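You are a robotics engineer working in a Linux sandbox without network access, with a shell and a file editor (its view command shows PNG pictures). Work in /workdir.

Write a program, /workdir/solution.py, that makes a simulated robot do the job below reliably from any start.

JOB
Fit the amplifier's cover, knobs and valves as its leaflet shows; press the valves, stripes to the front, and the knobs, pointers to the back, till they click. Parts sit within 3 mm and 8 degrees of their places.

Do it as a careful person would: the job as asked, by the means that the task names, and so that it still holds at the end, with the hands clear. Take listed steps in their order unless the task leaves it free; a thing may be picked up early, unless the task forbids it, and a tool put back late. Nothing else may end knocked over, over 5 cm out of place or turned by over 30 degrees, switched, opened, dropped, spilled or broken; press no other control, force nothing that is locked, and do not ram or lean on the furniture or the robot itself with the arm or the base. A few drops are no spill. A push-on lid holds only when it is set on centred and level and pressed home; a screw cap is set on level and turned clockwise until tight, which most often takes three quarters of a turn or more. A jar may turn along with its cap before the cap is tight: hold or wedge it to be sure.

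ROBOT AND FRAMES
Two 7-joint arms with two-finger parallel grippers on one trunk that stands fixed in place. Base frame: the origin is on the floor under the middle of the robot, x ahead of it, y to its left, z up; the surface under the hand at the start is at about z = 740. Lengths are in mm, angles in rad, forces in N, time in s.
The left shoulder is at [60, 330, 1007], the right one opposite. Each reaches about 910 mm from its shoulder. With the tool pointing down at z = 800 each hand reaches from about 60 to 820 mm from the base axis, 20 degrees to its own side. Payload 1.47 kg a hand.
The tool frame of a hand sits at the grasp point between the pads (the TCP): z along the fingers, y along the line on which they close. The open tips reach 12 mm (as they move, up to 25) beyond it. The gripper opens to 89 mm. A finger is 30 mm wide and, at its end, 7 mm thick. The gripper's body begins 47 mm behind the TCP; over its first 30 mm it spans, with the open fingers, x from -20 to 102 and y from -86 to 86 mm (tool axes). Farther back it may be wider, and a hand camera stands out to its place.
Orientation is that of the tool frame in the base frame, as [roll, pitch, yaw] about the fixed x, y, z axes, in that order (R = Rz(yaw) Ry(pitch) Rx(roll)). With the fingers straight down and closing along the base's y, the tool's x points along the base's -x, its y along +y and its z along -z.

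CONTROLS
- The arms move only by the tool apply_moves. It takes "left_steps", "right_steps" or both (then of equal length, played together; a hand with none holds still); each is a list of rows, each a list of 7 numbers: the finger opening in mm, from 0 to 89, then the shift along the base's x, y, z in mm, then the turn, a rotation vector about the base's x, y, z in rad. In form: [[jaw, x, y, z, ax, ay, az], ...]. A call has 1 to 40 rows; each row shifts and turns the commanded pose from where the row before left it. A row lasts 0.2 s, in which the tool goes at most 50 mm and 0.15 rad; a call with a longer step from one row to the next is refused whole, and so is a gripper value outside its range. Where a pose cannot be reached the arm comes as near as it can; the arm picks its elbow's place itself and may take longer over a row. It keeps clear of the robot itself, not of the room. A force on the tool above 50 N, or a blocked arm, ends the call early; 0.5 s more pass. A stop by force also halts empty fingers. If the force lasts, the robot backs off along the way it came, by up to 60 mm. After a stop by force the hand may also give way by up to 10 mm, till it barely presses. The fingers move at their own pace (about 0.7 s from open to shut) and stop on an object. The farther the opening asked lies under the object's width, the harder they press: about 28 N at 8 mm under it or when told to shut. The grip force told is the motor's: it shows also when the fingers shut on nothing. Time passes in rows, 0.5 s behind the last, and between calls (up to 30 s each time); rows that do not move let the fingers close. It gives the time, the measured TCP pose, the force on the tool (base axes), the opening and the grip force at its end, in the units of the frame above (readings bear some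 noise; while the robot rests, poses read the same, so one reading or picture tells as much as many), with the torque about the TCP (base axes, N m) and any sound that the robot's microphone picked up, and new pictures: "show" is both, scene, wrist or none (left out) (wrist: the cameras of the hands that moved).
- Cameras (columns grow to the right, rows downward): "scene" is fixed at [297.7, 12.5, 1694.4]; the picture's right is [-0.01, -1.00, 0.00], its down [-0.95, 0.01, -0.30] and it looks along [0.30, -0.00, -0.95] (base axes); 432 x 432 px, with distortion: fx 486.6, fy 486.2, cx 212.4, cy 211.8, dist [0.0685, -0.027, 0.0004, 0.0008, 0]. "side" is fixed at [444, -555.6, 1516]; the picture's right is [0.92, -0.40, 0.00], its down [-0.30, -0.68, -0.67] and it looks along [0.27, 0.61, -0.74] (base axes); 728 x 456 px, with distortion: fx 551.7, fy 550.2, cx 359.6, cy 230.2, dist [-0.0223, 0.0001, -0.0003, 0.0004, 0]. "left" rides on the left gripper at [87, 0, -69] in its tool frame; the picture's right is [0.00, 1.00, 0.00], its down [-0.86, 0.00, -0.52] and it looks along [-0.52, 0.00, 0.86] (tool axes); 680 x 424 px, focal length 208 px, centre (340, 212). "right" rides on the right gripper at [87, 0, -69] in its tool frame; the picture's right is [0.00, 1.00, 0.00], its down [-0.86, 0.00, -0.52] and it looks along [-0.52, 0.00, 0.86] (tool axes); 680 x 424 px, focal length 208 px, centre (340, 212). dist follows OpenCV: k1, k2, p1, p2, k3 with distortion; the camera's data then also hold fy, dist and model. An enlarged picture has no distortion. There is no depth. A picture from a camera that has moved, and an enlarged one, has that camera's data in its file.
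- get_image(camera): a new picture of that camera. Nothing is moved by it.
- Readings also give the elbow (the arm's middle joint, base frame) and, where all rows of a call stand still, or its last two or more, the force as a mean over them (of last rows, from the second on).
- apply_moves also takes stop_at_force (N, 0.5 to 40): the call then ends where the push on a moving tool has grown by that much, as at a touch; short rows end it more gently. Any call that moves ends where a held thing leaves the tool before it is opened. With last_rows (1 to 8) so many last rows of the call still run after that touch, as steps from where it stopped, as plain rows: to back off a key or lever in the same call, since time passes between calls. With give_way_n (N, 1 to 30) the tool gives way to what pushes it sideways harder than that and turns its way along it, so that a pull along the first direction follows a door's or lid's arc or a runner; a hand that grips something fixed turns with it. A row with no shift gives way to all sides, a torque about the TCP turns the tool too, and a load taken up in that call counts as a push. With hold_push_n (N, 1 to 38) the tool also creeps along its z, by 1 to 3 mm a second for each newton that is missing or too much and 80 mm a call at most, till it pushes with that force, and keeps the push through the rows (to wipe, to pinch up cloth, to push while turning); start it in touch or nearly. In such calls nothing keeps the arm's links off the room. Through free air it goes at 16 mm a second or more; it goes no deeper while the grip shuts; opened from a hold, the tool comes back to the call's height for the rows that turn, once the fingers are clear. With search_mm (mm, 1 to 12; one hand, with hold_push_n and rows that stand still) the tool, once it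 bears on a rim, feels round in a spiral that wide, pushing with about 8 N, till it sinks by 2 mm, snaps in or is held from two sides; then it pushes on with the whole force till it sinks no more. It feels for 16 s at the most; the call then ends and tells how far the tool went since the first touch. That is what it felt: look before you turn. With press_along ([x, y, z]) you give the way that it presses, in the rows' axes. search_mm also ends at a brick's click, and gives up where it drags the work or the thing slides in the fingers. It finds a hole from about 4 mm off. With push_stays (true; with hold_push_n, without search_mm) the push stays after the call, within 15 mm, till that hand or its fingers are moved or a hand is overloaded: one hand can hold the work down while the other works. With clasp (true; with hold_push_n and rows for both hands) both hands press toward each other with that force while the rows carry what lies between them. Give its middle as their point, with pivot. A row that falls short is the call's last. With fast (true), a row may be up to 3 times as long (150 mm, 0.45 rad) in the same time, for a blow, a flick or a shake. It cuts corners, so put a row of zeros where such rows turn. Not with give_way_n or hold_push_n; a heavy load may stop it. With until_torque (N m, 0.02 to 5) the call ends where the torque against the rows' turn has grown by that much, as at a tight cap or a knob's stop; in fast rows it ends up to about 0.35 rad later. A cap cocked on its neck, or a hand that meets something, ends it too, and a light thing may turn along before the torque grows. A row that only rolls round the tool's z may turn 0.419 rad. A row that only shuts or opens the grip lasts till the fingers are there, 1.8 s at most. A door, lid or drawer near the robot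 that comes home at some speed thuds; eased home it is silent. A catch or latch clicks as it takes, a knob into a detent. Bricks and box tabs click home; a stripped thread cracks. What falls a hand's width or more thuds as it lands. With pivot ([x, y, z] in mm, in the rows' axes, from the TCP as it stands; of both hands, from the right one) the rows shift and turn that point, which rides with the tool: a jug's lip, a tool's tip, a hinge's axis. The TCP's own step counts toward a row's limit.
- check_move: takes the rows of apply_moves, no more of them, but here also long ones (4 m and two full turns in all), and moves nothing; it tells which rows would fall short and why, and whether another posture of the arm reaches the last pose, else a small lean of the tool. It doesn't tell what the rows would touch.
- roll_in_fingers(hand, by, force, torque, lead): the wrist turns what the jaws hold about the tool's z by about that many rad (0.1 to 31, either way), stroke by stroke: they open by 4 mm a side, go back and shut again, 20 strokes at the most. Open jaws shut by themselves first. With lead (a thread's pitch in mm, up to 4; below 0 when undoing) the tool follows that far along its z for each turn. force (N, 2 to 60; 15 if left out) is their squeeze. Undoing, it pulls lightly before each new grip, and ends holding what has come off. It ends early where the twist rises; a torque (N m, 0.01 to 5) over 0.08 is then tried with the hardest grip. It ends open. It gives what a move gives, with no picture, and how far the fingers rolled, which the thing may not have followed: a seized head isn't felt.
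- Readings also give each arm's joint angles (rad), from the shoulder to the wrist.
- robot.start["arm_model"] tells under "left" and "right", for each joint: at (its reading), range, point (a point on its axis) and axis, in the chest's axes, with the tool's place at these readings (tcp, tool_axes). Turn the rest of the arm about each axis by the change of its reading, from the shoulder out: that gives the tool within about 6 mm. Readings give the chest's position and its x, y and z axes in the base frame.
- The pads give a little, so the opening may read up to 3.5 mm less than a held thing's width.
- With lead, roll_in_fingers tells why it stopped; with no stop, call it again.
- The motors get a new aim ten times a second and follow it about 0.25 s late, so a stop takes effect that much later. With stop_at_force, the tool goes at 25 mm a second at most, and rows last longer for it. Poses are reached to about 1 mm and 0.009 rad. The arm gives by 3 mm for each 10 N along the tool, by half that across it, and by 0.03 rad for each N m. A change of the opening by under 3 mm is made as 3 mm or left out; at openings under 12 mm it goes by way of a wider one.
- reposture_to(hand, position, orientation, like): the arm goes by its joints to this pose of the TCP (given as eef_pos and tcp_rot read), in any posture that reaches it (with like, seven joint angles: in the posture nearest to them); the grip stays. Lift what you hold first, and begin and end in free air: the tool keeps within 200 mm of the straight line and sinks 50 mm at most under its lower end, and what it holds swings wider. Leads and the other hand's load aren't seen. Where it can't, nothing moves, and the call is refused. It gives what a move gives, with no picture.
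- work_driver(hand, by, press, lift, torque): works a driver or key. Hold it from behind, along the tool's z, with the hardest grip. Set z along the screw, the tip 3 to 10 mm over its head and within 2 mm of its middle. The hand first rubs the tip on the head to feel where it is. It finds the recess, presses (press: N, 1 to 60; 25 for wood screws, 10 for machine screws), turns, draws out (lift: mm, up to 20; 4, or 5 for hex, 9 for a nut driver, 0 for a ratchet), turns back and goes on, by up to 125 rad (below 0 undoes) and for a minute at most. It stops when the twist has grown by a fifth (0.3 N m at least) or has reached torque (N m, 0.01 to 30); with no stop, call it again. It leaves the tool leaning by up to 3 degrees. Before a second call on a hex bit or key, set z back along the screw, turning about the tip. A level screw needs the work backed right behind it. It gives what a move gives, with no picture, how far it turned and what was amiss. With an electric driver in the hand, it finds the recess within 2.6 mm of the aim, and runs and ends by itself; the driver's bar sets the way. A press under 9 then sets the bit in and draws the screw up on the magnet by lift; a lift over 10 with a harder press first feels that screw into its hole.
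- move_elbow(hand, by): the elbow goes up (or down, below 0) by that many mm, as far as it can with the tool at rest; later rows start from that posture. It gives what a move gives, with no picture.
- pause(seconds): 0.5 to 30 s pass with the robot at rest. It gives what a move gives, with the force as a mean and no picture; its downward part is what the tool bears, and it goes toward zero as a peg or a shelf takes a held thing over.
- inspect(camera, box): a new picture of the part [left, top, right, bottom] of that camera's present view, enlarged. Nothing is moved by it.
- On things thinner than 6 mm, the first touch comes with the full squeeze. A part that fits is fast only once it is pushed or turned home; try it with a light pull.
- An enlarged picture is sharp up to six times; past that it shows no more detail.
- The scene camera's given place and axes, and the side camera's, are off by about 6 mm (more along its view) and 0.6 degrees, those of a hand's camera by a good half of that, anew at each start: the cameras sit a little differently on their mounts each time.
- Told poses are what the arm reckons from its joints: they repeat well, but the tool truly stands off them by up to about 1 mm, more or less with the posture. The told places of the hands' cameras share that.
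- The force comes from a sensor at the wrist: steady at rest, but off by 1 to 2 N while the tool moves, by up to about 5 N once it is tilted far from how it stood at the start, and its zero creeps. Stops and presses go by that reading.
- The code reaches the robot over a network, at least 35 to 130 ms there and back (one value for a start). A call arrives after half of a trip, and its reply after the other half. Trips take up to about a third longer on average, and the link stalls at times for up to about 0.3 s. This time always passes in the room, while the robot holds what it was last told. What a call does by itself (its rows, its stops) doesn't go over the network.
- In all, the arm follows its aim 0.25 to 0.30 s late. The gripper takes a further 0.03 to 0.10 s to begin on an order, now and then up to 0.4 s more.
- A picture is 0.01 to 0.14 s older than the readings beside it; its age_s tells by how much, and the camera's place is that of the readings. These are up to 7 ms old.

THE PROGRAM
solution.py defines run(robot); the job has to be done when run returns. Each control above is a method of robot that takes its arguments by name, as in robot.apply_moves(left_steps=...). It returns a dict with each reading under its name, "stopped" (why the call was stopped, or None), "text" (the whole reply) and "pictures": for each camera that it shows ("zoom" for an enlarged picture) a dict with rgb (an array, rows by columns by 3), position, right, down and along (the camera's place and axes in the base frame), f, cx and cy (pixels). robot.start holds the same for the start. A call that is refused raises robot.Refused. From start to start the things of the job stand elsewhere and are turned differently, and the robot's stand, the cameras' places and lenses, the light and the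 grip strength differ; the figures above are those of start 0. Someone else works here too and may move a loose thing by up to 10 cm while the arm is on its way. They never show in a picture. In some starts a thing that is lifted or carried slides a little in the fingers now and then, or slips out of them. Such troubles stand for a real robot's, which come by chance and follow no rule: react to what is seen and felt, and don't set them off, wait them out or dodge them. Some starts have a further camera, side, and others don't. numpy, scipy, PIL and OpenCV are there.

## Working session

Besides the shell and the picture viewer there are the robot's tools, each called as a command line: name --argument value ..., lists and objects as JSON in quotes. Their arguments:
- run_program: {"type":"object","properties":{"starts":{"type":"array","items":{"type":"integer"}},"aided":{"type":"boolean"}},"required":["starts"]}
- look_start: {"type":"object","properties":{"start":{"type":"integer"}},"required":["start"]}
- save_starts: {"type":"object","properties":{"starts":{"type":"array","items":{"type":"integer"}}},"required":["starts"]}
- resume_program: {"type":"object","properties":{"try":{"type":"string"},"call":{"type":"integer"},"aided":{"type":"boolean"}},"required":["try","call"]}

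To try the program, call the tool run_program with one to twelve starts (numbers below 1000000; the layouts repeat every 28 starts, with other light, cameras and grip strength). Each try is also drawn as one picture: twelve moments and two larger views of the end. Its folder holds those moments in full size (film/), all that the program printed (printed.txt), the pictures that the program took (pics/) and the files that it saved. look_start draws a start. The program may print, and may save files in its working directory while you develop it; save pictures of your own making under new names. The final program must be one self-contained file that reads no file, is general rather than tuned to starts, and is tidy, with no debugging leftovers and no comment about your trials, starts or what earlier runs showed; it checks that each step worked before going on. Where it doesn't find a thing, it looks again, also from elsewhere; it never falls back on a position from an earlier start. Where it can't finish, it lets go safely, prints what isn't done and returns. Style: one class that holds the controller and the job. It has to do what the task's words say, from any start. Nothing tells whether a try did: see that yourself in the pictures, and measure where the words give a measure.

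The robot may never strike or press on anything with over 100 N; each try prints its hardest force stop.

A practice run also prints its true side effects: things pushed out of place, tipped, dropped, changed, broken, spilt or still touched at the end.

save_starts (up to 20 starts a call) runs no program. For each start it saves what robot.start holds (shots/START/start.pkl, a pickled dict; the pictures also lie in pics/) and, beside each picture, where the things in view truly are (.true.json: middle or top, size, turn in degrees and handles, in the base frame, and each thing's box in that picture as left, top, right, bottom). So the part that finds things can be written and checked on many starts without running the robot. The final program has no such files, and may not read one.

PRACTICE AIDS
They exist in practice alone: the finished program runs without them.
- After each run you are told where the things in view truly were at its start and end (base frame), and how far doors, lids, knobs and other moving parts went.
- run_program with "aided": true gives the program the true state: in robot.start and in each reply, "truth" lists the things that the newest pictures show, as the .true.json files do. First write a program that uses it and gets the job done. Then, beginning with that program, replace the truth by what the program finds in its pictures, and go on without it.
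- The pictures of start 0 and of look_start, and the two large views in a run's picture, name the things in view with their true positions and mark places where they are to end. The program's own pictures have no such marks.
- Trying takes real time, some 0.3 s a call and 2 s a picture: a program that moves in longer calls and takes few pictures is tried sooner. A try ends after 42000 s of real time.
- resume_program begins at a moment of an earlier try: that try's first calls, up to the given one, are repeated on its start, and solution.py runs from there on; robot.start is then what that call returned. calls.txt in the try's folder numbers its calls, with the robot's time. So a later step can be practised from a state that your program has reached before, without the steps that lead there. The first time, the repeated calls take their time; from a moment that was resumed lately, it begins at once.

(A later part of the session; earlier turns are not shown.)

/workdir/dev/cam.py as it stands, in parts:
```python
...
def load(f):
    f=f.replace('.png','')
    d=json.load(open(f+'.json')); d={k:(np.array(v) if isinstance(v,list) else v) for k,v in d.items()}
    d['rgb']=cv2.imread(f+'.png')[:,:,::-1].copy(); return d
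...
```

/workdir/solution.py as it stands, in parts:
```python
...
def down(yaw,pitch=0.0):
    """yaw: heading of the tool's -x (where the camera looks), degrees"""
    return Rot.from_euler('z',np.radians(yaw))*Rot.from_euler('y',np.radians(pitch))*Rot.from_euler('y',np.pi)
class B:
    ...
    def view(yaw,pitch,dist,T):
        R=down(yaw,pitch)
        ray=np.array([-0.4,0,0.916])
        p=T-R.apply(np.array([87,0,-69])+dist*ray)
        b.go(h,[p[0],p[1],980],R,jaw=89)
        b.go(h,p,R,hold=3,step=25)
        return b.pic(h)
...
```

View /workdir/view/a.png

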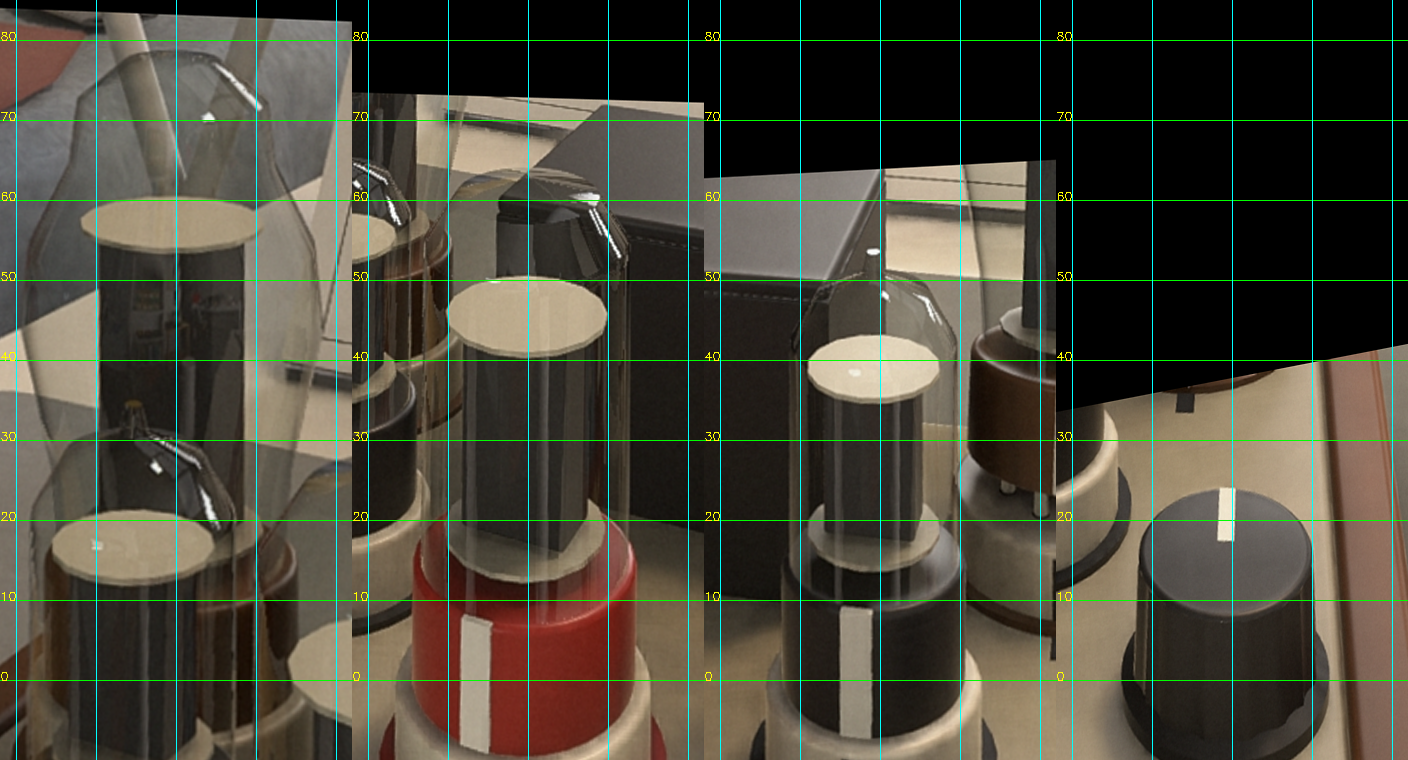

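```bash
cd /workdir
mkdir -p src && cat > src/0_head.py <<'E'
"""Fits the valve amplifier's cover, knobs and valves in the order of its leaflet.

Things are found by matching the edges of their models in the pictures: roughly with the
scene camera, exactly with the camera of the hand that handles them. Each grasp is planned
for both ends of its way, and each part is pressed in straight until it clicks.

Lengths are in mm, angles in rad, forces in N. A pose is a 4 x 4 matrix. The amplifier's
frame has its origin under its middle and its front towards -y. A part's frame has its origin
in the middle of the face it sits on, and is parallel to the amplifier's once it is fitted.
"""

import itertools
from types import SimpleNamespace as Record

import cv2
import numpy as np
from scipy.spatial.transform import Rotation

DEG = np.pi / 180
TURN = 2 * np.pi
TABLE = 740.0
SIDES = {"left": 1, "right": -1}

# half, radius, height: outer shape. lead: how far it slides onto its seat. stem: what sticks
# out under its origin. rest: its origin's height where it waits. It is gripped `grip` above
# its origin, `bite` behind the fingertips, with no corner of a finger lower than `floor`.
# A valve has a base of radius `base`, and a pale disc inside its glass at the height `disc`.
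KINDS = {
    "cover": Record(half=(28, 25), radius=0, height=46.6, lead=42, stem=0, rest=0,
                    grip=36, bite=14, floor=12),
    "knob": Record(half=(0, 0), radius=12.3, height=16.3, lead=11, stem=0, rest=0,
                   grip=9, bite=5, floor=3),
    "large valve": Record(half=(0, 0), radius=19, height=78, lead=10, stem=10, rest=16,
                          grip=42, bite=13, floor=19, base=16, disc=56.7),
    "small valve": Record(half=(0, 0), radius=10.4, height=53, lead=10, stem=10, rest=16,
                          grip=31, bite=11, floor=18, base=11.5, disc=38.5),
    "rectifier valve": Record(half=(0, 0), radius=13, height=62, lead=10, stem=10, rest=16,
                              grip=37, bite=14, floor=18, base=14, disc=45.3),
}
AMPLIFIER = "amplifier"
DECK, SOCKET_TOP = 44.0, 55.0
SEATS = (
    ("cover", 0, 36, DECK),
    ("knob", -70, -46, DECK), ("knob", 70, -46, DECK),
    ("large valve", -62, 30, SOCKET_TOP), ("large valve", 62, 30, SOCKET_TOP),
    ("small valve", -40, -18, SOCKET_TOP), ("small valve", 40, -18, SOCKET_TOP),
    ("rectifier valve", 0, -42, SOCKET_TOP),
)
TOOL_DOWN = np.diag([-1.0, 1.0, -1.0, 1.0])


def pose_of(shift=(0, 0, 0), turn=(0, 0, 0)):
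    """The pose with this position and this rotation vector."""
    pose = np.eye(4)
    pose[:3, :3] = cv2.Rodrigues(np.array(turn, float))[0]
    pose[:3, 3] = shift
    return pose


def upright(x=0.0, y=0.0, z=0.0, yaw=0.0):
    return pose_of((x, y, z), (0, 0, yaw))


def raised(pose, by):
    return upright(z=by) @ pose


def inverse(pose):
    return np.linalg.inv(pose)


def carry(pose, points):
    """Points given in a pose's frame, in the frame that the pose is given in."""
    return np.asarray(points, float) @ pose[:3, :3].T + pose[:3, 3]


def step_between(start, goal):
    """Shift and rotation vector, in fixed axes, that lead from one pose to another."""
    turn = Rotation.from_matrix(goal[:3, :3] @ start[:3, :3].T).as_rotvec()
    return np.r_[goal[:3, 3] - start[:3, 3], turn]


def stepped(pose, step):
    result = pose_of(turn=step[3:]) @ pose
    result[:3, 3] = pose[:3, 3] + step[:3]
    return result


def yaw_of(pose):
    return np.arctan2(pose[1, 0], pose[0, 0])


def wrapped(angle):
    return (angle + np.pi) % TURN - np.pi


def length(vectors):
    return np.linalg.norm(vectors, axis=-1)


def block(pose, half, top, radius=0.0, bottom=0.0):
    """A solid along a pose's z: a rectangle with these half sides, widened by `radius`."""
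    return Record(frame=inverse(pose), half=np.array(half, float), radius=radius,
                  bottom=bottom, top=top)


def gap(solid, points):
    """How far points are from a solid; below zero inside it."""
    local = carry(solid.frame, points)
    beyond = np.abs(local[..., :2]) - solid.half
    aside = length(np.maximum(beyond, 0)) + np.minimum(beyond.max(-1), 0) - solid.radius
    along = np.maximum(local[..., 2] - solid.top, solid.bottom - local[..., 2])
    return np.maximum(aside, along)


class AmplifierFitter:
    """The controller of both arms, and the job."""

    def __init__(self, robot):
        self.robot = robot
        self.reading = robot.start
        self.aim = {hand: self.tool(hand) for hand in SIDES}
        self.jaw = {hand: 89.0 for hand in SIDES}
        self.arms = {hand: self.measure_arm(hand) for hand in SIDES}
        self.working_hand = None
        self.mounts = {}
        self.clutter = None
        self.holders = []
        self.amplifier = None
        self.parts = []
        self.seats = [Record(kind=kind, pose=upright(x, y, z), filled=False)
                      for kind, x, y, z in SEATS]

E
cat > src/1_arm.py <<'E'
    # ---------------------------------------------------------------- the arms

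    def tool(self, hand):
        turn = Rotation.from_euler("xyz", self.reading[hand + "_tcp_rot"]).as_rotvec()
        return pose_of(self.reading[hand + "_eef_pos"], turn)

    def force(self, hand):
        return np.array(self.reading[hand + "_contact_force"], float)

    def opening(self, hand):
        return float(self.reading[hand + "_grip_width"])

    def measure_arm(self, hand):
        """The shoulder's place and the lengths that decide what an arm reaches."""
        model = self.robot.start["arm_model"][hand]
        shoulder, elbow, wrist = (np.array(model["point"][joint]) for joint in (0, 3, 5))
        to_tool = np.array(model["tcp"]) - wrist
        along = abs(to_tool @ model["axis"][6])
        return Record(shoulder=shoulder + self.robot.start["chest position"],
                      span=length(elbow - shoulder) + length(wrist - elbow),
                      along=along, aside=np.sqrt(to_tool @ to_tool - along ** 2))

    def posture(self, hand, tools):
        """Reach to spare, and the wrist's winding (0 to a full turn), at these tool poses."""
        arm = self.arms[hand]
        local = np.einsum("...ji,...j->...i", tools[..., :3, :3], tools[..., :3, 3] - arm.shoulder)
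        stretch = np.hypot(local[..., 2] - arm.along, length(local[..., :2]) - arm.aside)
        return arm.span - stretch, np.arctan2(-local[..., 1], -local[..., 0]) % TURN

    def bearing(self, hand, position):
        offset = position[:2] - self.arms[hand].shoulder[:2]
        return np.arctan2(offset[1], offset[0])

    def hanging(self, hand, position, winding):
        """The tool pointing down. At a winding of 0 its camera is on the shoulder's side."""
        return upright(*position, self.bearing(hand, np.asarray(position)) + winding) @ TOOL_DOWN

    def within_reach(self, hand, tool):
        """The same pose, leaning outwards as far as is needed to reach it."""
        bearing = self.bearing(hand, tool[:3, 3])
        lean = 0.5 * DEG * np.array([0, 0, 0, np.sin(bearing), -np.cos(bearing), 0])
        for _ in range(120):
            if self.posture(hand, tool)[0] >= 10:
                break
            tool = stepped(tool, lean)
        return tool

    def lean_and_winding(self, hand, tool, near):
        """A tool's orientation as a lean and the winding of the hanging pose that was leant."""
        axis = np.cross([0, 0, -1], tool[:3, 2])
        lean = axis * np.arccos(np.clip(-tool[2, 2], -1, 1)) / max(length(axis), 1e-9)
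        heading = yaw_of(pose_of(turn=-lean) @ tool @ TOOL_DOWN)
        return np.r_[lean, near + wrapped(heading - self.bearing(hand, tool[:3, 3]) - near)]

    def send(self, hand, steps, **options):
        """Plays steps, and tells whether all of them ran."""
        rows = [[float(value) for value in (self.jaw[hand], *step)] for step in steps]
        for first in range(0, len(rows), 40):
            options[hand + "_steps"] = rows[first:first + 40]
            self.reading = self.robot.apply_moves(**options)
            if self.reading["stopped"]:
                return False
        return True

    def follow(self, hand, poses, pace=35.0, **options):
        """Leads the tool through poses. Half of what it ends off by is made up next time."""
        steps = []
        for start, goal in zip([self.aim[hand]] + poses, poses):
            step = step_between(start, goal)
            count = int(max(length(step[:3]) / pace, length(step[3:]) / 0.145)) + 1
            steps += [step / count] * count
        arrived = self.send(hand, steps + [np.zeros(6)], **options)
        miss = step_between(poses[-1], self.tool(hand))
        self.aim[hand] = stepped(poses[-1], miss / 2) if arrived else self.tool(hand)
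        return arrived

    def feel_to(self, hand, goal, limit=6.0):
        """Goes straight to a pose unless something is touched, and tells whether it arrived."""
        step = step_between(self.aim[hand], goal)
        shares = np.linspace(0, 1, int(length(step[:3]) / 12) + 2)[1:]
        poses = [self.within_reach(hand, stepped(self.aim[hand], step * share)) for share in shares]
        return self.follow(hand, poses, pace=3.0, stop_at_force=limit)

    def rise(self, hand, by, pace=15.0):
        heights = np.linspace(0, by, int(by / 12) + 2)[1:]
        poses = [self.within_reach(hand, raised(self.aim[hand], height)) for height in heights]
        return self.follow(hand, poses, pace)

    def travel(self, hand, goal):
        """Goes up, across and down to a pose in free air, never past the wrist's stop."""
        start = self.aim[hand]
        wrist = np.pi + SIDES[hand] * self.reading[hand + "_joint angles"][6]
        first = np.r_[start[:3, 3], self.lean_and_winding(hand, start, wrist)]
        last = np.r_[goal[:3, 3], self.lean_and_winding(hand, goal, self.posture(hand, goal)[1])]
        corners = np.array([first, first, last, last])
        corners[1:3, 2] = max(first[2], last[2])
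        poses = []
        for here, there in zip(corners, corners[1:]):
            way = there - here
            count = int(np.ceil(max(length(way[:3]) / 28, length(way[3:]) / 0.1) - 0.1))
            for place in np.linspace(here, there, count + 1)[1:]:
                tool = stepped(self.hanging(hand, place[:3], place[6]), np.r_[0, 0, 0, place[3:6]])
                poses.append(self.within_reach(hand, tool))
        return self.follow(hand, poses[:-1] + [self.within_reach(hand, goal)])

    def set_jaw(self, hand, opening):
        self.jaw[hand] = float(np.clip(opening, 0, 89))
        self.send(hand, [np.zeros(6)] * 2)

    def park(self, hand):
        """Takes an empty hand to its own side, out of the other's way and the cameras' view."""
        self.rise(hand, max(0.0, TABLE + 200 - self.aim[hand][2, 3]), pace=35.0)
        place = self.arms[hand].shoulder + (300, 170 * SIDES[hand], 20)
        wrist = np.clip(self.reading[hand + "_joint angles"][6], -2.0, 2.0)
        self.travel(hand, self.hanging(hand, place, np.pi + SIDES[hand] * wrist))
        self.lift_elbow(hand)
        if self.working_hand == hand:
            self.working_hand = None

    def lift_elbow(self, hand):
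        """Brings an elbow that has swung aside back over the line from shoulder to tool."""
        bearing = self.bearing(hand, self.tool(hand)[:3, 3])
        elbow = np.array(self.reading[hand + "_elbow"]) - self.arms[hand].shoulder
        if abs(elbow @ (-np.sin(bearing), np.cos(bearing), 0)) > 70:
            self.reading = self.robot.move_elbow(hand=hand, by=250)

    def use(self, hand):
        if self.working_hand not in (None, hand):
            self.park(self.working_hand)
        self.working_hand = hand
        if hand not in self.mounts:
            self.calibrate(hand)

E
cat > src/2_plan.py <<'E'
    # ---------------------------------------------------------------- room for the hand

    @staticmethod
    def fingertip(opening):
        """How far the fingers reach beyond the TCP; they swing on links of 55 mm."""
        return np.sqrt(55 ** 2 - (opening / 2 - 9) ** 2) - 31.0

    def gripper_boxes(self, opening):
        """The gripper as boxes in the tool frame, each as its spans in x, y and z."""
        pad, tip = opening / 2, self.fingertip(opening)
        finger = [((-16, 16), (pad, pad + 7), (tip - 41, tip)),
                  ((-8, 8), (pad + 7, pad + 14), (tip - 41, tip - 8)),
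                  ((-15, 15), (pad + 2, pad + 20), (tip - 56, tip - 37)),
                  ((-9, 9), (pad + 15, pad + 35), (tip - 68, tip - 49)),
                  ((-8, 8), (50, 62 + 0.27 * opening), (-80, -43))]
        other = [(x, (-y[1], -y[0]), z) for x, y, z in finger]
        body = [((-26, 26), (-52, 52), (-90, -47)), ((-58, 70), (-20, 20), (-120, -80))]
        camera = [((70, 104), (-15, 15), (-88, -50))]
        return np.array(finger + other + body + camera, float)

    def gripper_points(self, opening):
        """Points on the gripper, densest on the faces that lead as it comes down."""
        points = []
        for x, y, z in self.gripper_boxes(opening):
            across = [np.linspace(*span, int((span[1] - span[0]) / 11) + 2) for span in (x, y)]
            points += itertools.product(*across, z[1:])
            points += itertools.product(x, y, (z[0], z.mean()))
        return np.array(points)

    @staticmethod
    def solid_of(kind, pose):
        shape = KINDS[kind]
        return block(pose, shape.half, shape.height, shape.radius)

    def amplifier_solids(self, pose):
        solids = [block(pose, (95, 68), DECK), block(pose @ upright(y=36), (25, 22), 86)]
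        for seat in self.seats:
            if "valve" in seat.kind:
                radius = KINDS[seat.kind].base + 2
                solids.append(block(pose @ seat.pose, (0, 0), 0, radius, DECK - SOCKET_TOP))
            if seat.filled:
                solids.append(self.solid_of(seat.kind, pose @ seat.pose))
        return solids

    def solids(self, but=None):
        """All that is known to stand on the table."""
        loose = [self.solid_of(part.kind, part.pose) for part in self.parts if part is not but]
        amplifier = [] if self.amplifier is None else self.amplifier_solids(self.amplifier)
        return loose + amplifier + self.holders

    def clutter_depth(self, points):
        """How far points lie inside the ground that other people's things take up."""
        if self.clutter is None:
            return np.full(points.shape[:-1], -100.0)
        cells = np.rint((points[..., :2] - self.clutter.corner) / self.clutter.cell).astype(int)
        cells = np.clip(cells, 0, np.array(self.clutter.depth.shape) - 1)
        return self.clutter.depth[cells[..., 0], cells[..., 1]]

    def crowding(self, tools, opening, but):
        """A cost for each tool pose that grows as the gripper comes near to anything."""
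        points = np.einsum("nij,mj->nmi", tools[:, :3, :3], self.gripper_points(opening))
        points += tools[:, None, :3, 3]
        room = np.min([gap(solid, points).min(1) for solid in self.solids(but)], axis=0)
        depth, height = self.clutter_depth(points), points[..., 2] - TABLE
        intrusion = np.minimum(depth + 15, 110 + 1.5 * np.maximum(depth, 0) - height).max(1)
        cost = 0.25 * np.maximum(8 - room, 0) ** 2 + 0.4 * np.clip(intrusion, 0, 60)
        return np.where((room < 1) | (height.min(1) < 0.5), np.inf, cost)

    def clear_height(self, start, goal, but=None):
        """The height above which the hand and its load pass freely between two places."""
        line = np.linspace(start[:2], goal[:2], 12)
        heights = TABLE + np.arange(0, 160, 4.0)
        points = np.array([[(*place, height) for place in line] for height in heights])
        top = TABLE + (100 if self.clutter_depth(points[0]).max() > -70 else 30)
        for solid in self.solids(but):
            wide = Record(**{**vars(solid), "radius": solid.radius + 60})
            met = gap(wide if solid.frame[2, 2] > 0.9 else solid, points).min(1) <= 2
            top = max([top, *heights[met]])
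        return top + 16

    def hover(self, tool, floor, opening, load=()):
        """The pose straight above a tool pose at which hand and load are above a height."""
        points = np.vstack([self.gripper_points(opening), np.reshape(load, (-1, 3))])
        return raised(tool, max(0.0, floor - carry(tool, points)[:, 2].min()))

    # ---------------------------------------------------------------- choosing a grasp

    @staticmethod
    def width_of(kind, grasp):
        """A part's width between the fingers; a grasp is the tool's pose in the part's frame."""
        shape = KINDS[kind]
        if shape.radius:
            return 2 * shape.radius
        return (2 * shape.half[0], 2 * shape.half[1], shape.height)[np.abs(grasp[:3, 1]).argmax()]

    def grasps(self, kind):
        """Grasps from above, from all sides and leaning more or less."""
        shape = KINDS[kind]
        grasps = []
        for side in np.arange(0, 360, 10 if shape.radius else 90) * DEG:
            tip = self.fingertip(self.width_of(kind, upright(yaw=side)))
            for lean in np.array([0, -7, 7, -14, 14, -21, 21, -28, 28, -36, 36]) * DEG:
                corner = shape.bite * np.cos(lean) + 16 * abs(np.sin(lean))
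                contact = upright(z=max(shape.grip, shape.floor + corner), yaw=side)
                grasps.append(contact @ pose_of(turn=(0, lean, 0)) @ TOOL_DOWN
                              @ upright(z=shape.bite - tip))
        return np.array(grasps)

    @staticmethod
    def awkwardness(kind, grasps):
        """A cost for leaning grasps, and for those whose camera doesn't see a valve's stripe."""
        cost = (np.arccos(np.clip(-grasps[:, 2, 2], -1, 1)) / (11 * DEG)) ** 2
        if "valve" in kind:
            off_stripe = np.abs(np.arctan2(grasps[:, 0, 0], -grasps[:, 1, 0]))
            cost += np.interp(off_stripe / DEG, (0, 40, 70), (0, 0.5, 6))
        return cost

    def end_costs(self, part, pose, grasps, play, lift):
        """For each hand, what each grasp costs with the part at a pose and `lift` above it."""
        tools = pose @ grasps
        widths = np.array([self.width_of(part.kind, grasp) for grasp in grasps])
        crowding = np.zeros(len(grasps))
        for width in set(widths):
            crowding[widths == width] = self.crowding(tools[widths == width], width + play, part)
        costs = {}
        for hand in SIDES:
            spare, winding = self.posture(hand, tools)
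            spare = np.minimum(spare, self.posture(hand, raised(tools, lift))[0])
            to_stop = (np.pi - np.abs(winding - np.pi)) / DEG
            strain = np.interp(spare, (11, 20, 45), (9, 3, 0))
            strain += np.interp(to_stop, (20, 45), (4, 0))
            costs[hand] = np.where((spare < 11) | (to_stop < 20), np.inf, crowding + strain)
        return costs

    def plan(self, part, goal, grasps=None):
        """The cheapest hand and grasp that bring a part from where it is to a pose."""
        grasps = self.grasps(part.kind) if grasps is None else grasps
        taking = self.end_costs(part, part.pose, grasps, TAKING_PLAY, 20)
        leaving = self.end_costs(part, goal, grasps, LEAVING_PLAY, KINDS[part.kind].lead + 10)
        plans = []
        for hand in SIDES:
            swing = self.posture(hand, goal @ grasps)[1] - self.posture(hand, part.pose @ grasps)[1]
            costs = taking[hand] + leaving[hand] + self.awkwardness(part.kind, grasps)
            costs += 0.3 * np.abs(swing) + (hand != self.working_hand)
            best = costs.argmin()
            plans.append(Record(cost=costs[best], hand=hand, grasp=grasps[best], goal=goal))
        return min(plans, key=lambda plan: plan.cost)

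E
sed -i 's/^TOOL_DOWN = .*/&\n# How much wider than a part the fingers stand before they take it and after they leave it.\nTAKING_PLAY, LEAVING_PLAY = 14.0, 7.0/' src/0_head.py
cat > dev/plantest.py <<'E'
import json,glob,pickle,sys,time
exec(''.join(open(f'src/{n}.py').read() for n in('0_head','1_arm','2_plan')))
NAME={'transformer cover':'cover','control knob':'knob'}
def things(s):
    th=[]
    for f in glob.glob(f'shots/{s}/pics/*.true.json'):
        for t in json.load(open(f))['things']:
            if not any(u['name']==t['name'] and u['centre']==t['centre'] for u in th): th.append(t)
    return th
if __name__=='__main__':
  for s in range(28):
    t0=time.time()
    f=AmplifierFitter(Record(start=pickle.load(open(f'shots/{s}/start.pkl','rb'))))
    for t in things(s):
        k=NAME.get(t['name'],t['name'])
        if k=='valve amplifier': f.amplifier=upright(*t['centre'][:2],740,t['yaw']*DEG)
        if k in KINDS: f.parts.append(Record(kind=k,pose=upright(*t['centre'][:2],740+KINDS[k].rest,t['yaw']*DEG)))
    o=[]
    for k in KINDS:
        while any(not x.filled and x.kind==k for x in f.seats):
            P=[p for p in f.parts if p.kind==k]; S=[x for x in f.seats if x.kind==k and not x.filled]
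            pl={(i,j):f.plan(p,f.amplifier@x.pose) for i,p in enumerate(P) for j,x in enumerate(S)}
            perm=min(itertools.permutations(range(len(S))),key=lambda q:sum(min(pl[i,j].cost,999) for i,j in enumerate(q)))
            i,j=min(enumerate(perm),key=lambda ij:pl[ij].cost); p=pl[i,j]
            o.append(f"{k[0]}{p.hand[0].upper()}{p.cost:.0f}/{np.degrees(np.arcsin(p.grasp[2,0])):.0f}"+(f"/{np.degrees(np.arctan2(p.grasp[0,0],-p.grasp[1,0])):.0f}" if 'valve' in k else ''))
            f.working_hand=p.hand; S[j].filled=True; f.parts=[q for q in f.parts if q is not P[i]]
    print(s,' '.join(o),round(time.time()-t0,1))
E
python3 dev/plantest.py
```

```text
0 cR3/7 kR4/0 kR4/0 lR5/7/-60 lL6/7/60 sR2/-7/20 sR2/0/20 rL3/0/-30 6.6
1 cR3/14 kR4/0 kR4/0 lR5/7/-60 lL8/-7/-110 sR2/0/-0 sR2/0/20 rR4/-7/-0 6.5
2 cR2/7 kR3/0 kR4/0 lR5/7/-60 lL6/7/60 sL0/0/10 sR1/0/-10 rR2/-7/-0 6.4
3 cR10/28 kR4/0 kL10/21 lL6/7/-60 lL10/21/110 sL3/-14/-20 sR9/-21/-10 rL8/-14/-40 6.6
4 cL3/7 kL4/0 kR5/0 lL6/-7/60 lL6/-14/-60 sR1/0/-0 sR3/-7/10 rR4/-7/-0 6.6
5 cL2/0 kR5/0 kR7/0 lL6/-7/-60 lL7/0/-90 sL1/0/-0 sR1/0/-0 rL3/0/-30 6.5
6 cR2/0 kR3/0 kR4/0 lR5/-7/60 lR6/14/50 sR1/0/20 sR3/-7/10 rR3/0/30 6.3
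7 cR3/7 kR4/0 kR4/0 lR5/7/-60 lL7/0/70 sR1/0/-0 sR2/0/10 rL3/0/-30 6.5
8 cL4/14 kL4/0 kR5/0 lL7/-14/50 lL10/-21/-60 sR9/-7/-20 sR9/-28/-0 rL6/0/60 6.6
9 cLinf/0 kL4/0 kR5/0 lR7/7/-100 lR8/14/-120 sR1/-7/-20 sR3/0/-30 rR2/7/-30 6.7
10 cLinf/0 kR9/14 kR13/21 lL7/7/-60 lL8/14/120 sR2/-7/10 sR4/-7/-10 rL4/0/-30 6.1
11 cL2/0 kL4/0 kL6/7 lL6/7/60 lL6/7/-60 sL0/0/-0 sR2/0/-0 rL4/0/-30 6.8
12 cL2/0 kL6/0 kL6/7 lL6/7/60 lL6/7/-60 sL1/0/-0 sL2/-7/-20 rL2/0/-0 6.5
13 cR4/14 kR4/0 kL5/0 lL5/-7/60 lL7/-14/-60 sL1/-7/20 sR2/-7/-10 rL5/0/60 6.8
14 cL2/0 kL4/0 kR4/0 lL6/7/60 lL7/0/100 sR3/-7/20 sL4/0/20 rL3/0/-30 6.6
15 cR4/14 kR4/0 kR4/0 lR7/7/-110 lL10/14/110 sL2/-7/10 sR4/0/-20 rR7/14/-40 6.6
16 cR6/21 kR4/0 kR8/7 lR6/14/-50 lL7/0/-90 sR1/0/-0 sR1/0/10 rL3/0/-30 6.6
17 cR2/0 kR3/0 kR4/0 lR5/-7/-60 lL6/-7/60 sL2/-7/20 sL5/14/40 rL3/0/40 6.4
18 cR8/7 kR3/0 kR5/0 lR6/-7/60 lL6/7/60 sR2/0/20 sR1/0/-0 rL4/0/-30 6.3
19 cL6/21 kR5/0 kR4/0 lL6/7/-60 lL8/-7/-90 sR5/-7/-10 sR15/28/90 rL3/0/-30 6.4
20 cR6/-21 kR4/0 kR4/0 lR6/14/-50 lL9/-14/-110 sR1/0/-0 sR2/0/10 rL4/0/-40 6.2
21 cLinf/0 kR5/0 kR6/7 lR5/7/-60 lL7/0/90 sR1/0/-0 sR2/0/20 rR1/0/-0 6.0
22 cR2/7 kR3/0 kR4/0 lL6/-7/60 lL7/7/110 sR1/0/-10 sR4/-7/-0 rL7/0/-90 6.1
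23 cR2/0 kR4/0 kR6/7 lR5/-7/60 lL8/0/-110 sR1/0/-0 sR2/0/20 rL3/0/-30 5.7
24 cL2/7 kR5/0 kR8/14 lL7/7/-60 lL6/14/60 sR1/0/10 sR5/-14/-10 rL8/14/60 5.6
25 cLinf/0 kL4/0 kR5/0 lL6/7/60 lL6/7/-60 sR1/0/10 sR1/0/-0 rR3/-14/-0 5.8
26 cLinf/0 kR5/0 kR12/21 lR6/21/-50 lL7/0/-90 sR1/0/-0 sL7/-14/-20 rL2/0/-30 6.0
27 cLinf/0 kL4/0 kL13/-21 lL5/-7/60 lL6/-14/-60 sL2/-7/20 sL3/0/20 rR4/-14/-0 6.4
```

```bash
cd /workdir && python3 - <<'E'
import re
p='src/0_head.py'; s=open(p).read()
s=s.replace("grip=42, bite=13,","grip=42, bite=11,")
s=s.replace('''class AmplifierFitter:''','''def hides(solid, eye, points):
    """Which points a solid hides from an eye."""
    start = carry(solid.frame, eye)
    rays = carry(solid.frame, points) - start + 1e-9
    reach = solid.half + solid.radius
    ends = (np.array([[*-reach, solid.bottom], [*reach, solid.top]])[:, None] - start) / rays
    enter, leave = ends.min(0).max(-1), ends.max(0).min(-1)
    if solid.radius:
        flat = (rays[:, :2] ** 2).sum(1)
        middle = -rays[:, :2] @ start[:2] / flat
        spread = middle ** 2 - (start[:2] @ start[:2] - solid.radius ** 2) / flat
        spread = np.sqrt(np.maximum(spread, 0))
        enter, leave = np.maximum(enter, middle - spread), np.minimum(leave, middle + spread)
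    return np.maximum(enter, 0) < np.minimum(leave, 1 - 4 / length(rays))


# A model's outline is an array of edge points. Each row holds the point, the edge's direction,
# the way to the edge's inner side, and whether that side is LIGHT or DARK beside the other.
LIGHT, DARK, EITHER = 1, -1, 0


def stroke(start, end, inward, tone, count):
    points = np.linspace(start, end, 2 * count + 1)[1::2]
    way = np.subtract(end, start)
    return np.c_[points, np.tile([*way / length(way), *inward, tone], (count, 1))]


def ring(centre, radius, tone, count):
    angles = (np.arange(count) + 0.5) * TURN / count
    out = np.c_[np.cos(angles), np.sin(angles), np.zeros(count)]
    return np.c_[centre + radius * out, np.cross([0, 0, 1], out), -out, np.full(count, tone)]


def bar(start, end, aside, tone, count):
    """A painted bar from start to end, with `aside` leading from its middle to one side."""
    start, end, aside = (np.array(vector, float) for vector in (start, end, aside))
    return np.vstack([stroke(start + aside, end + aside, -aside, tone, count),
                      stroke(start - aside, end - aside, aside, tone, count),
                      stroke(start - aside / 2, start + aside / 2, end - start, tone, 2)])


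def facing(edges, eye):
    """Which points of a ring lie on the side of their cylinder that an eye sees."""
    return ((edges[:, :3] - eye) * edges[:, 6:9]).sum(1) > 0


def flanks(eye, low, high, count):
    """The two sides of a dark drum between two (radius, height) rims, as an eye sees them."""
    sides = []
    for side in (-1, 1):
        angle = np.arctan2(eye[1], eye[0]) + side * np.arccos(min(1, low[0] / length(eye[:2])))
        out = np.array([np.cos(angle), np.sin(angle), 0])
        ends = [radius * out + (0, 0, height) for radius, height in (low, high)]
        sides.append(stroke(*ends, -out, DARK, count))
    return np.vstack(sides)


def box_outline(eye, centre, half, count):
    """The edges that bound a dark box as an eye sees it."""
    edges = []
    axes = np.diag(np.array(half, float))
    for along, one, other in ((0, 1, 2), (1, 2, 0), (2, 0, 1)):
        for faces in itertools.product((axes[one], -axes[one]), (axes[other], -axes[other])):
            middle = centre + faces[0] + faces[1]
            if ((eye - middle) @ faces[0] > 0) != ((eye - middle) @ faces[1] > 0):
                ends = middle - 0.92 * axes[along], middle + 0.92 * axes[along]
                edges.append(stroke(*ends, centre - middle, DARK, count))
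    return np.vstack(edges)


def carry_edges(pose, edges):
    turn = pose[:3, :3].T
    return np.c_[carry(pose, edges[:, :3]), edges[:, 3:6] @ turn, edges[:, 6:9] @ turn, edges[:, 9]]


class AmplifierFitter:''')
s=s.replace('AMPLIFIER = "amplifier"','AMPLIFIER, FINGERS = "amplifier", "fingers"')
open(p,'w').write(s)
E
cat > src/3_see.py <<'E'
    # ---------------------------------------------------------------- what things look like

    def outline(self, kind, eye, view):
        """A thing's edges in its own frame, as an eye at a place in that frame sees them."""
        if kind == AMPLIFIER:
            return self.amplifier_outline(eye, view)
        if kind == FINGERS:
            return self.finger_outline(view.opening)
        shape = KINDS[kind]
        if kind == "cover":
            half = np.array([*shape.half, shape.height / 2])
            return box_outline(eye, half * (0, 0, 1), half - 0.3, 10)
        if kind == "knob":
            foot, top = ring((0, 0, 0.2), 13, DARK, 40), ring((0, 0, 15.9), 11, DARK, 36)
            return np.vstack([foot[facing(foot, eye) == (eye[2] > 0)],
                              top[facing(top, eye) != (eye[2] > 16)],
                              flanks(eye, (11.6, 8), (11.1, 15), 3)])
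        foot = ring((0, 0, 0.2), shape.base, DARK, 48)
        disc = ring((0, 0, shape.disc), 0.72 * shape.base, EITHER, 32)
        disc[disc[:, 6:8] @ eye[:2] < -0.7 * length(eye[:2]), 9] = LIGHT
        return np.vstack([foot[facing(foot, eye) == (eye[2] > 0)], disc,
                          flanks(eye, (shape.base, 1), (shape.base, 15), 5)])

    @staticmethod
    def mark_outline(kind, eye):
        """The edges of a knob's pointer or a valve's stripe, if it faces the eye."""
        if kind == "knob" and eye[2] > 40:
            return bar((0, 2, 16.3), (0, 10.5, 16.3), (1, 0, 0), LIGHT, 7)
        if "valve" in kind:
            front = -KINDS[kind].base - 0.25
            if front - eye[1] > 0.25 * length(eye[:2]):
                return bar((0, front, 15.7), (0, front, 1), (1.8, 0, 0), LIGHT, 7)
        return np.zeros((0, 10))

    def amplifier_outline(self, eye, view):
        edges = []
        for side in (-1, 1):
            edges += [stroke((85 * side, -64, DECK), (85 * side, 64, DECK), (side, 0, 0), DARK, 14),
                      bar((70 * side, -23.5, DECK), (70 * side, -30.5, DECK), (1.4, 0, 0), DARK, 3)]
        for seat in self.seats:
            centre = seat.pose[:3, 3]
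            if seat.filled:
                edges.append(carry_edges(seat.pose, self.outline(seat.kind, eye - centre, view))[::2])
            elif seat.kind == "cover":
                edges.append(box_outline(eye, centre + (0, 0, 20), (24.5, 21.5, 20), 5))
            elif "valve" in seat.kind:
                base = KINDS[seat.kind].base
                edges += [ring(centre - (0, 0, 0.5), base + 1.9, LIGHT, 16),
                          ring(centre, 3.7, DARK, 12)]
                if view.focal / length(eye) > 1.6:
                    pins = ring(centre, 0.62 * base, DARK, 8)[:, :3]
                    edges += [ring(pin, 1.15, DARK, 4) for pin in pins]
        return np.vstack(edges)

    def finger_outline(self, opening):
        pad, tip = opening / 2, self.fingertip(opening)
        one = np.vstack([
            stroke((-14.7, pad, tip - 30), (-14.7, pad, tip - 5), (1, 0, 0), DARK, 14),
            stroke((-11, pad, tip - 0.4), (11, pad, tip - 0.4), (0, 0, -1), DARK, 14),
            stroke((16, pad + 7, tip - 15), (16, pad + 7, tip - 4), (0, -1, 0), DARK, 10),
            stroke((14.5, pad + 2.5, tip), (14.5, pad + 6.5, tip), (0, 0, -1), DARK, 8)])
        return np.vstack([one, carry_edges(np.diag([1, -1, 1, 1]), one)])

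    # ---------------------------------------------------------------- pictures

    @staticmethod
    def view_of(picture):
        pose = np.eye(4)
        pose[:3] = np.array([picture[key] for key in ("right", "down", "along", "position")]).T
        colours = picture["rgb"].astype(np.float32)
        return Record(pose=pose, focal=picture["f"], centre=np.array([picture["cx"], picture["cy"]]),
                      shade=0.7 * colours[..., 1] + 0.3 * colours[..., 2], slopes={},
                      size=np.array(colours.shape[1::-1]), gripper=[])

    @staticmethod
    def project(view, points):
        local = (points - view.pose[:3, 3]) @ view.pose[:3, :3]
        return view.centre + view.focal * local[..., :2] / np.maximum(local[..., 2:], 1)

    def look(self, camera, point, radius):
        """An enlarged view of what lies within a radius of a point; None if it is out of sight."""
        whole = self.view_of(self.robot.start["pictures"][camera])
        if camera in SIDES:
            whole.pose = self.tool(camera) @ self.mounts[camera]
        corners = self.project(whole, point + radius * np.vstack([np.eye(3), -np.eye(3)]))
        low = np.maximum(corners.min(0), 0)
        high = np.minimum(corners.max(0), whole.size)
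        if (high - low).min() < 16:
            return None
        reply = self.robot.inspect(camera=camera, box=[int(value) for value in (*low, *high)])
        view = self.view_of(reply["pictures"]["zoom"])
        if camera in SIDES:
            tool = self.tool(camera)
            view.pose, view.opening = tool @ self.mounts[camera], self.opening(camera)
            view.gripper = [block(tool @ upright(x.mean(), y.mean()), (np.ptp(x) / 2, np.ptp(y) / 2),
                                  z[1], bottom=z[0])
                            for x, y, z in self.gripper_boxes(view.opening)[:-2]]
        return view

    @staticmethod
    def slopes(view, blur):
        """The picture's gradient at about this blur, as the share by which an edge darkens it."""
        blur = 2 ** (round(2 * np.log2(max(blur, 0.7))) / 2)
        if blur not in view.slopes:
            shade = cv2.GaussianBlur(view.shade, (0, 0), blur)
            level = cv2.GaussianBlur(view.shade, (0, 0), 4 * blur + 6) + 15
            view.slopes[blur] = np.dstack(np.gradient(shade)[::-1]) * (2.5 * blur / level)[..., None]
        return view.slopes[blur]

    @staticmethod
    def sample(image, pixels):
        return cv2.remap(image, pixels.astype(np.float32), None, cv2.INTER_LINEAR)

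    # ---------------------------------------------------------------- matching models

    def edges_seen(self, view, kind, pose, screens=(), body=True, mark=False):
        """A thing's edges in the base frame, less those that the gripper or screens hide."""
        eye = view.pose[:3, 3]
        own_eye = carry(inverse(pose), eye)
        edges = [self.outline(kind, own_eye, view)] if body else []
        edges += [self.mark_outline(kind, own_eye)] if mark else []
        edges = carry_edges(pose, np.vstack(edges))
        for solid in [*screens, *view.gripper] if kind != FINGERS else []:
            edges = edges[~hides(solid, eye, edges[:, :3])]
        return edges

    def inward_normals(self, view, edges):
        pixels = self.project(view, edges[:, :3])
        along = self.project(view, edges[:, :3] + 0.01 * edges[:, 3:6]) - pixels
        inward = self.project(view, edges[:, :3] + 0.01 * edges[:, 6:9]) - pixels
        normals = along[:, ::-1] * (-1, 1) / (length(along)[:, None] + 1e-12)
        return normals * np.sign((normals * inward).sum(1))[:, None]

    @staticmethod
    def scale(view, pose):
        """Pixels to the millimetre at a pose."""
        return view.focal / max(20.0, (pose[:3, 3] - view.pose[:3, 3]) @ view.pose[:3, 2])

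    def scan(self, view, edges, shifts, blur):
        """How well the edges lie on the picture's, from -1 to 1, after each of these shifts."""
        if len(edges) < 6:
            return np.full(len(shifts), -1.0)
        pixels = self.project(view, edges[:, :3] + shifts[:, None])
        slopes = self.sample(self.slopes(view, blur), pixels)
        agree = ((slopes * self.inward_normals(view, edges)).sum(-1) / (length(slopes) + 0.03)) ** 3
        tones = edges[:, 9]
        return np.where(tones == EITHER, 1.3 * np.abs(agree) - 0.3, tones * agree).mean(1)

    def trace(self, view, edges, reach):
        """For each model edge, the nearest fitting edge of the picture within `reach` pixels."""
        pixels, normals = self.project(view, edges[:, :3]), self.inward_normals(view, edges)
        offsets = np.linspace(-reach, reach, 41)
        slopes = self.sample(self.slopes(view, reach / 5),
                             pixels[:, None] + offsets[:, None] * normals[:, None])
        across = (slopes * normals[:, None]).sum(-1)
        across = np.where(edges[:, 9:] == EITHER, np.abs(across), edges[:, 9:] * across)
        across = cv2.GaussianBlur(across, (0, 1), 10 / reach)
        peaks = (across > np.roll(across, 1, 1)) & (across >= np.roll(across, -1, 1))
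        peaks &= (across > 0.04) & (across > 0.8 * length(slopes))
        peaks[:, [0, -1]] = False
        merit = peaks * np.sqrt(np.abs(across)) * np.exp(-(offsets / reach) ** 2)
        return Record(pixels=pixels, normals=normals, offsets=offsets[merit.argmax(1)],
                      found=peaks.any(1))

    def fit(self, view, kind, pose, slack, reach, pivot=None, screens=(), mark=False):
        """Moves a model onto the picture's edges from up to `reach` mm away.

        `slack` tells how far it is likely to be off along and about the pivot's axes. Gives the
        pose and the share of the model's edges that the picture bears out.
        """
        pivot = pose if pivot is None else pivot
        start, slack = inverse(pivot) @ pose, np.array(slack) * (1, 1, 1, DEG, DEG, DEG)
        scale = self.scale(view, pose)
        finest = max(2.0, 0.9 * scale)
        change = np.zeros(6)

        def posed(amounts):
            return pivot @ pose_of(*np.split(amounts * slack, 2)) @ start

        for span in [*np.geomspace(max(reach * scale, finest), finest, 5), finest]:
            edges = self.edges_seen(view, kind, pose, screens, mark=mark)
            if len(edges) < 12:
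                return Record(pose=pose, quality=0.0)
            traced = self.trace(view, edges, span)
            points = carry(inverse(pose), edges[:, :3])
            targets = traced.pixels + traced.offsets[:, None] * traced.normals
            for leeway in (span, span / 2, span / 4):
                trials = [posed(change + nudge) for nudge in np.vstack([np.zeros(6), 1e-3 * np.eye(6)])]
                moved = self.project(view, np.array([carry(trial, points) for trial in trials]))
                misses = ((moved - targets) * traced.normals).sum(-1)
                effect = (misses[1:] - misses[0]) / 1e-3
                weights = traced.found / (1 + (misses[0] / leeway) ** 2) ** 2 / (span / 3) ** 2
                change -= np.linalg.solve(effect * weights @ effect.T + np.eye(6),
                                          effect * weights @ misses[0] + change)
            pose = posed(change)
        borne_out = traced.found & (np.abs(misses[0]) < 0.45 * finest)
        return Record(pose=pose, quality=borne_out.sum() / max(len(edges), 36))

    def seek(self, view, kind, centre, radius, screens=(), count=3):
        """The best matches of an upright thing within a radius of a place, the best first."""
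        step, yaws = {AMPLIFIER: (5, range(0, 360, 5)), "cover": (3.5, range(0, 180, 10))}.get(
            kind, (2, [0]))
        height = TABLE + (0 if kind == AMPLIFIER else KINDS[kind].rest)
        distance = length(view.pose[:3, 3] - (*centre[:2], height))
        tiles = int(np.ceil(radius / (distance * step / 25)))
        half = radius / tiles
        shifts = np.array(list(itertools.product(*[np.arange(-half, half, step) + step / 2] * 2, [0])))
        guesses = []
        for tile in itertools.product(np.linspace(half - radius, radius - half, tiles), repeat=2):
            for yaw in yaws:
                pose = upright(*centre[:2] + tile, height, yaw * DEG)
                scores = self.scan(view, self.edges_seen(view, kind, pose)[::2], shifts,
                                   0.45 * step * self.scale(view, pose))
                for _ in range(2):
                    best = shifts[scores.argmax()]
                    guesses.append((scores.max(), upright(*best) @ pose))
                    scores[length(shifts - best) < 15] = -1
        chosen = []
        for _, pose in sorted(guesses, key=lambda guess: -guess[0]):
            apart = [step_between(pose, other) for other in chosen]
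            if all(length(way[:3]) > 3 * step or abs(way[5]) > 25 * DEG for way in apart):
                chosen.append(pose)
            if len(chosen) == count:
                break
        slack = (8, 8, 0, 0, 0, 8 * (len(yaws) > 1))
        matches = [self.fit(view, kind, pose, slack, step, screens=[
            *screens, *(self.amplifier_solids(pose) if kind == AMPLIFIER else [])]) for pose in chosen]
        return sorted(matches, key=lambda match: -match.quality)

    def find_mark(self, view, kind, pose, screens=()):
        """A round part's pose turned about its axis onto its mark; None if that isn't seen."""
        trials = [pose @ upright(yaw=yaw) for yaw in np.arange(0, 360, 3) * DEG]
        blur = 0.35 * self.scale(view, pose)
        scores = [self.scan(view, self.edges_seen(view, kind, trial, body=False, mark=True),
                            np.zeros((1, 3)), blur)[0] for trial in trials]
        best = trials[int(np.argmax(scores))]
        if max(scores) < 0.5 or len(self.edges_seen(view, kind, best, screens, False, True)) < 10:
            return None
        return self.fit(view, kind, best, (0.2, 0.2, 0, 0, 0, 5), 0, screens=screens, mark=True).pose

    def calibrate(self, hand):
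        """Finds how a hand's camera really sits: from the level amplifier and from the fingers."""
        told = self.view_of(self.robot.start["pictures"][hand]).pose
        self.mounts[hand] = inverse(self.first_tools[hand]) @ told
        self.jaw[hand] = 89.0
        middle = carry(self.amplifier, (0, 0, DECK))
        self.go_and_see(hand, middle, self.posture(hand, self.aim[hand])[1], 190)
        tool, view = self.tool(hand), self.look(hand, middle, 125)
        match = self.seek(view, AMPLIFIER, middle, 35)[0]
        screens = self.amplifier_solids(match.pose)
        match = self.fit(view, AMPLIFIER, match.pose, (5, 5, 5, 1, 1, 2), 3, screens=screens)
        if match.quality > 0.5:
            level = pose_of(turn=np.cross(match.pose[:3, 2], (0, 0, 1)) @ view.pose[:3, :3])
            self.mounts[hand] = self.mounts[hand] @ level
        for opening in (89, 55):
            self.set_jaw(hand, opening)
            view = self.look(hand, carry(tool, (0, 0, 5)), 60)
            shifts = np.array(list(itertools.product(np.arange(-9, 9.1, 1.5), repeat=3)))
            scores = self.scan(view, self.edges_seen(view, FINGERS, tool), shifts, 3)
            start = upright(*shifts[scores.argmax()]) @ tool
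            match = self.fit(view, FINGERS, start, (3, 3, 3, 0, 0, 0.3), 1.5)
            self.mounts[hand] = inverse(match.pose) @ view.pose

    def go_and_see(self, hand, point, winding, height):
        """Brings the empty hand over a point so that its camera sees it from the side."""
        winding = np.clip(winding, 40 * DEG, 320 * DEG)
        return self.travel(hand, self.hanging(hand, (*point[:2], TABLE + height), winding))

E
sed -i 's/^        self.aim = {hand: self.tool(hand) for hand in SIDES}/        self.first_tools = {hand: self.tool(hand) for hand in SIDES}\n        self.aim = dict(self.first_tools)/' src/0_head.py
cat > dev/collect1.py <<'E'

import pickle
def run(robot):
    f=AmplifierFitter(robot); log=[]
    look=f.look
    def look2(camera,point,radius):
        v=look(camera,np.array(point,float),radius)
        if v is not None:
            log.append(dict(camera=camera,point=point,radius=radius,tool=f.tool(camera) if camera in SIDES else None,**{k:(x.astype(np.float16) if k=='shade' else x) for k,x in vars(v).items() if k!='slopes'}))
        return v
    f.look=look2
    for h in SIDES:
        j=f.reading[h+'_joint angles']; f.park(h); print(h,j,f.reading[h+'_joint angles'],f.reading[h+'_eef_pos'],f.reading['stopped'])
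    f.look('scene',(570,90,760),480)
    for x in (425,715):
        for y in (-220,90,400): f.look('scene',(x,y,770),185)
    truth=robot.get_image(camera='scene')['truth']
    t=[t for t in truth if t['name']=='valve amplifier'][0]
    f.amplifier=upright(t['centre'][0]+8,t['centre'][1]-8,740,t['yaw']*DEG)
    for h in SIDES:
        if length(f.amplifier[:2,3]-f.arms[h].shoulder[:2])<800:
            f.use(h); print(h,f.reading[h+'_joint angles'],f.mounts[h][:3,3].round(2))
            p=robot.get_image(camera=h); print((inverse(f.tool(h))@f.view_of(p['pictures'][h]).pose)[:3,3].round(2),(inverse(f.first_tools[h])@f.view_of(robot.start['pictures'][h]).pose)[:3,3].round(2))
    pickle.dump(dict(log=log,truth=truth,truth2=p['truth']),open('log.pkl','wb'))
E
cat src/*.py dev/collect1.py > solution.py; python3 -c "import solution"
```

```text
(no output)
```

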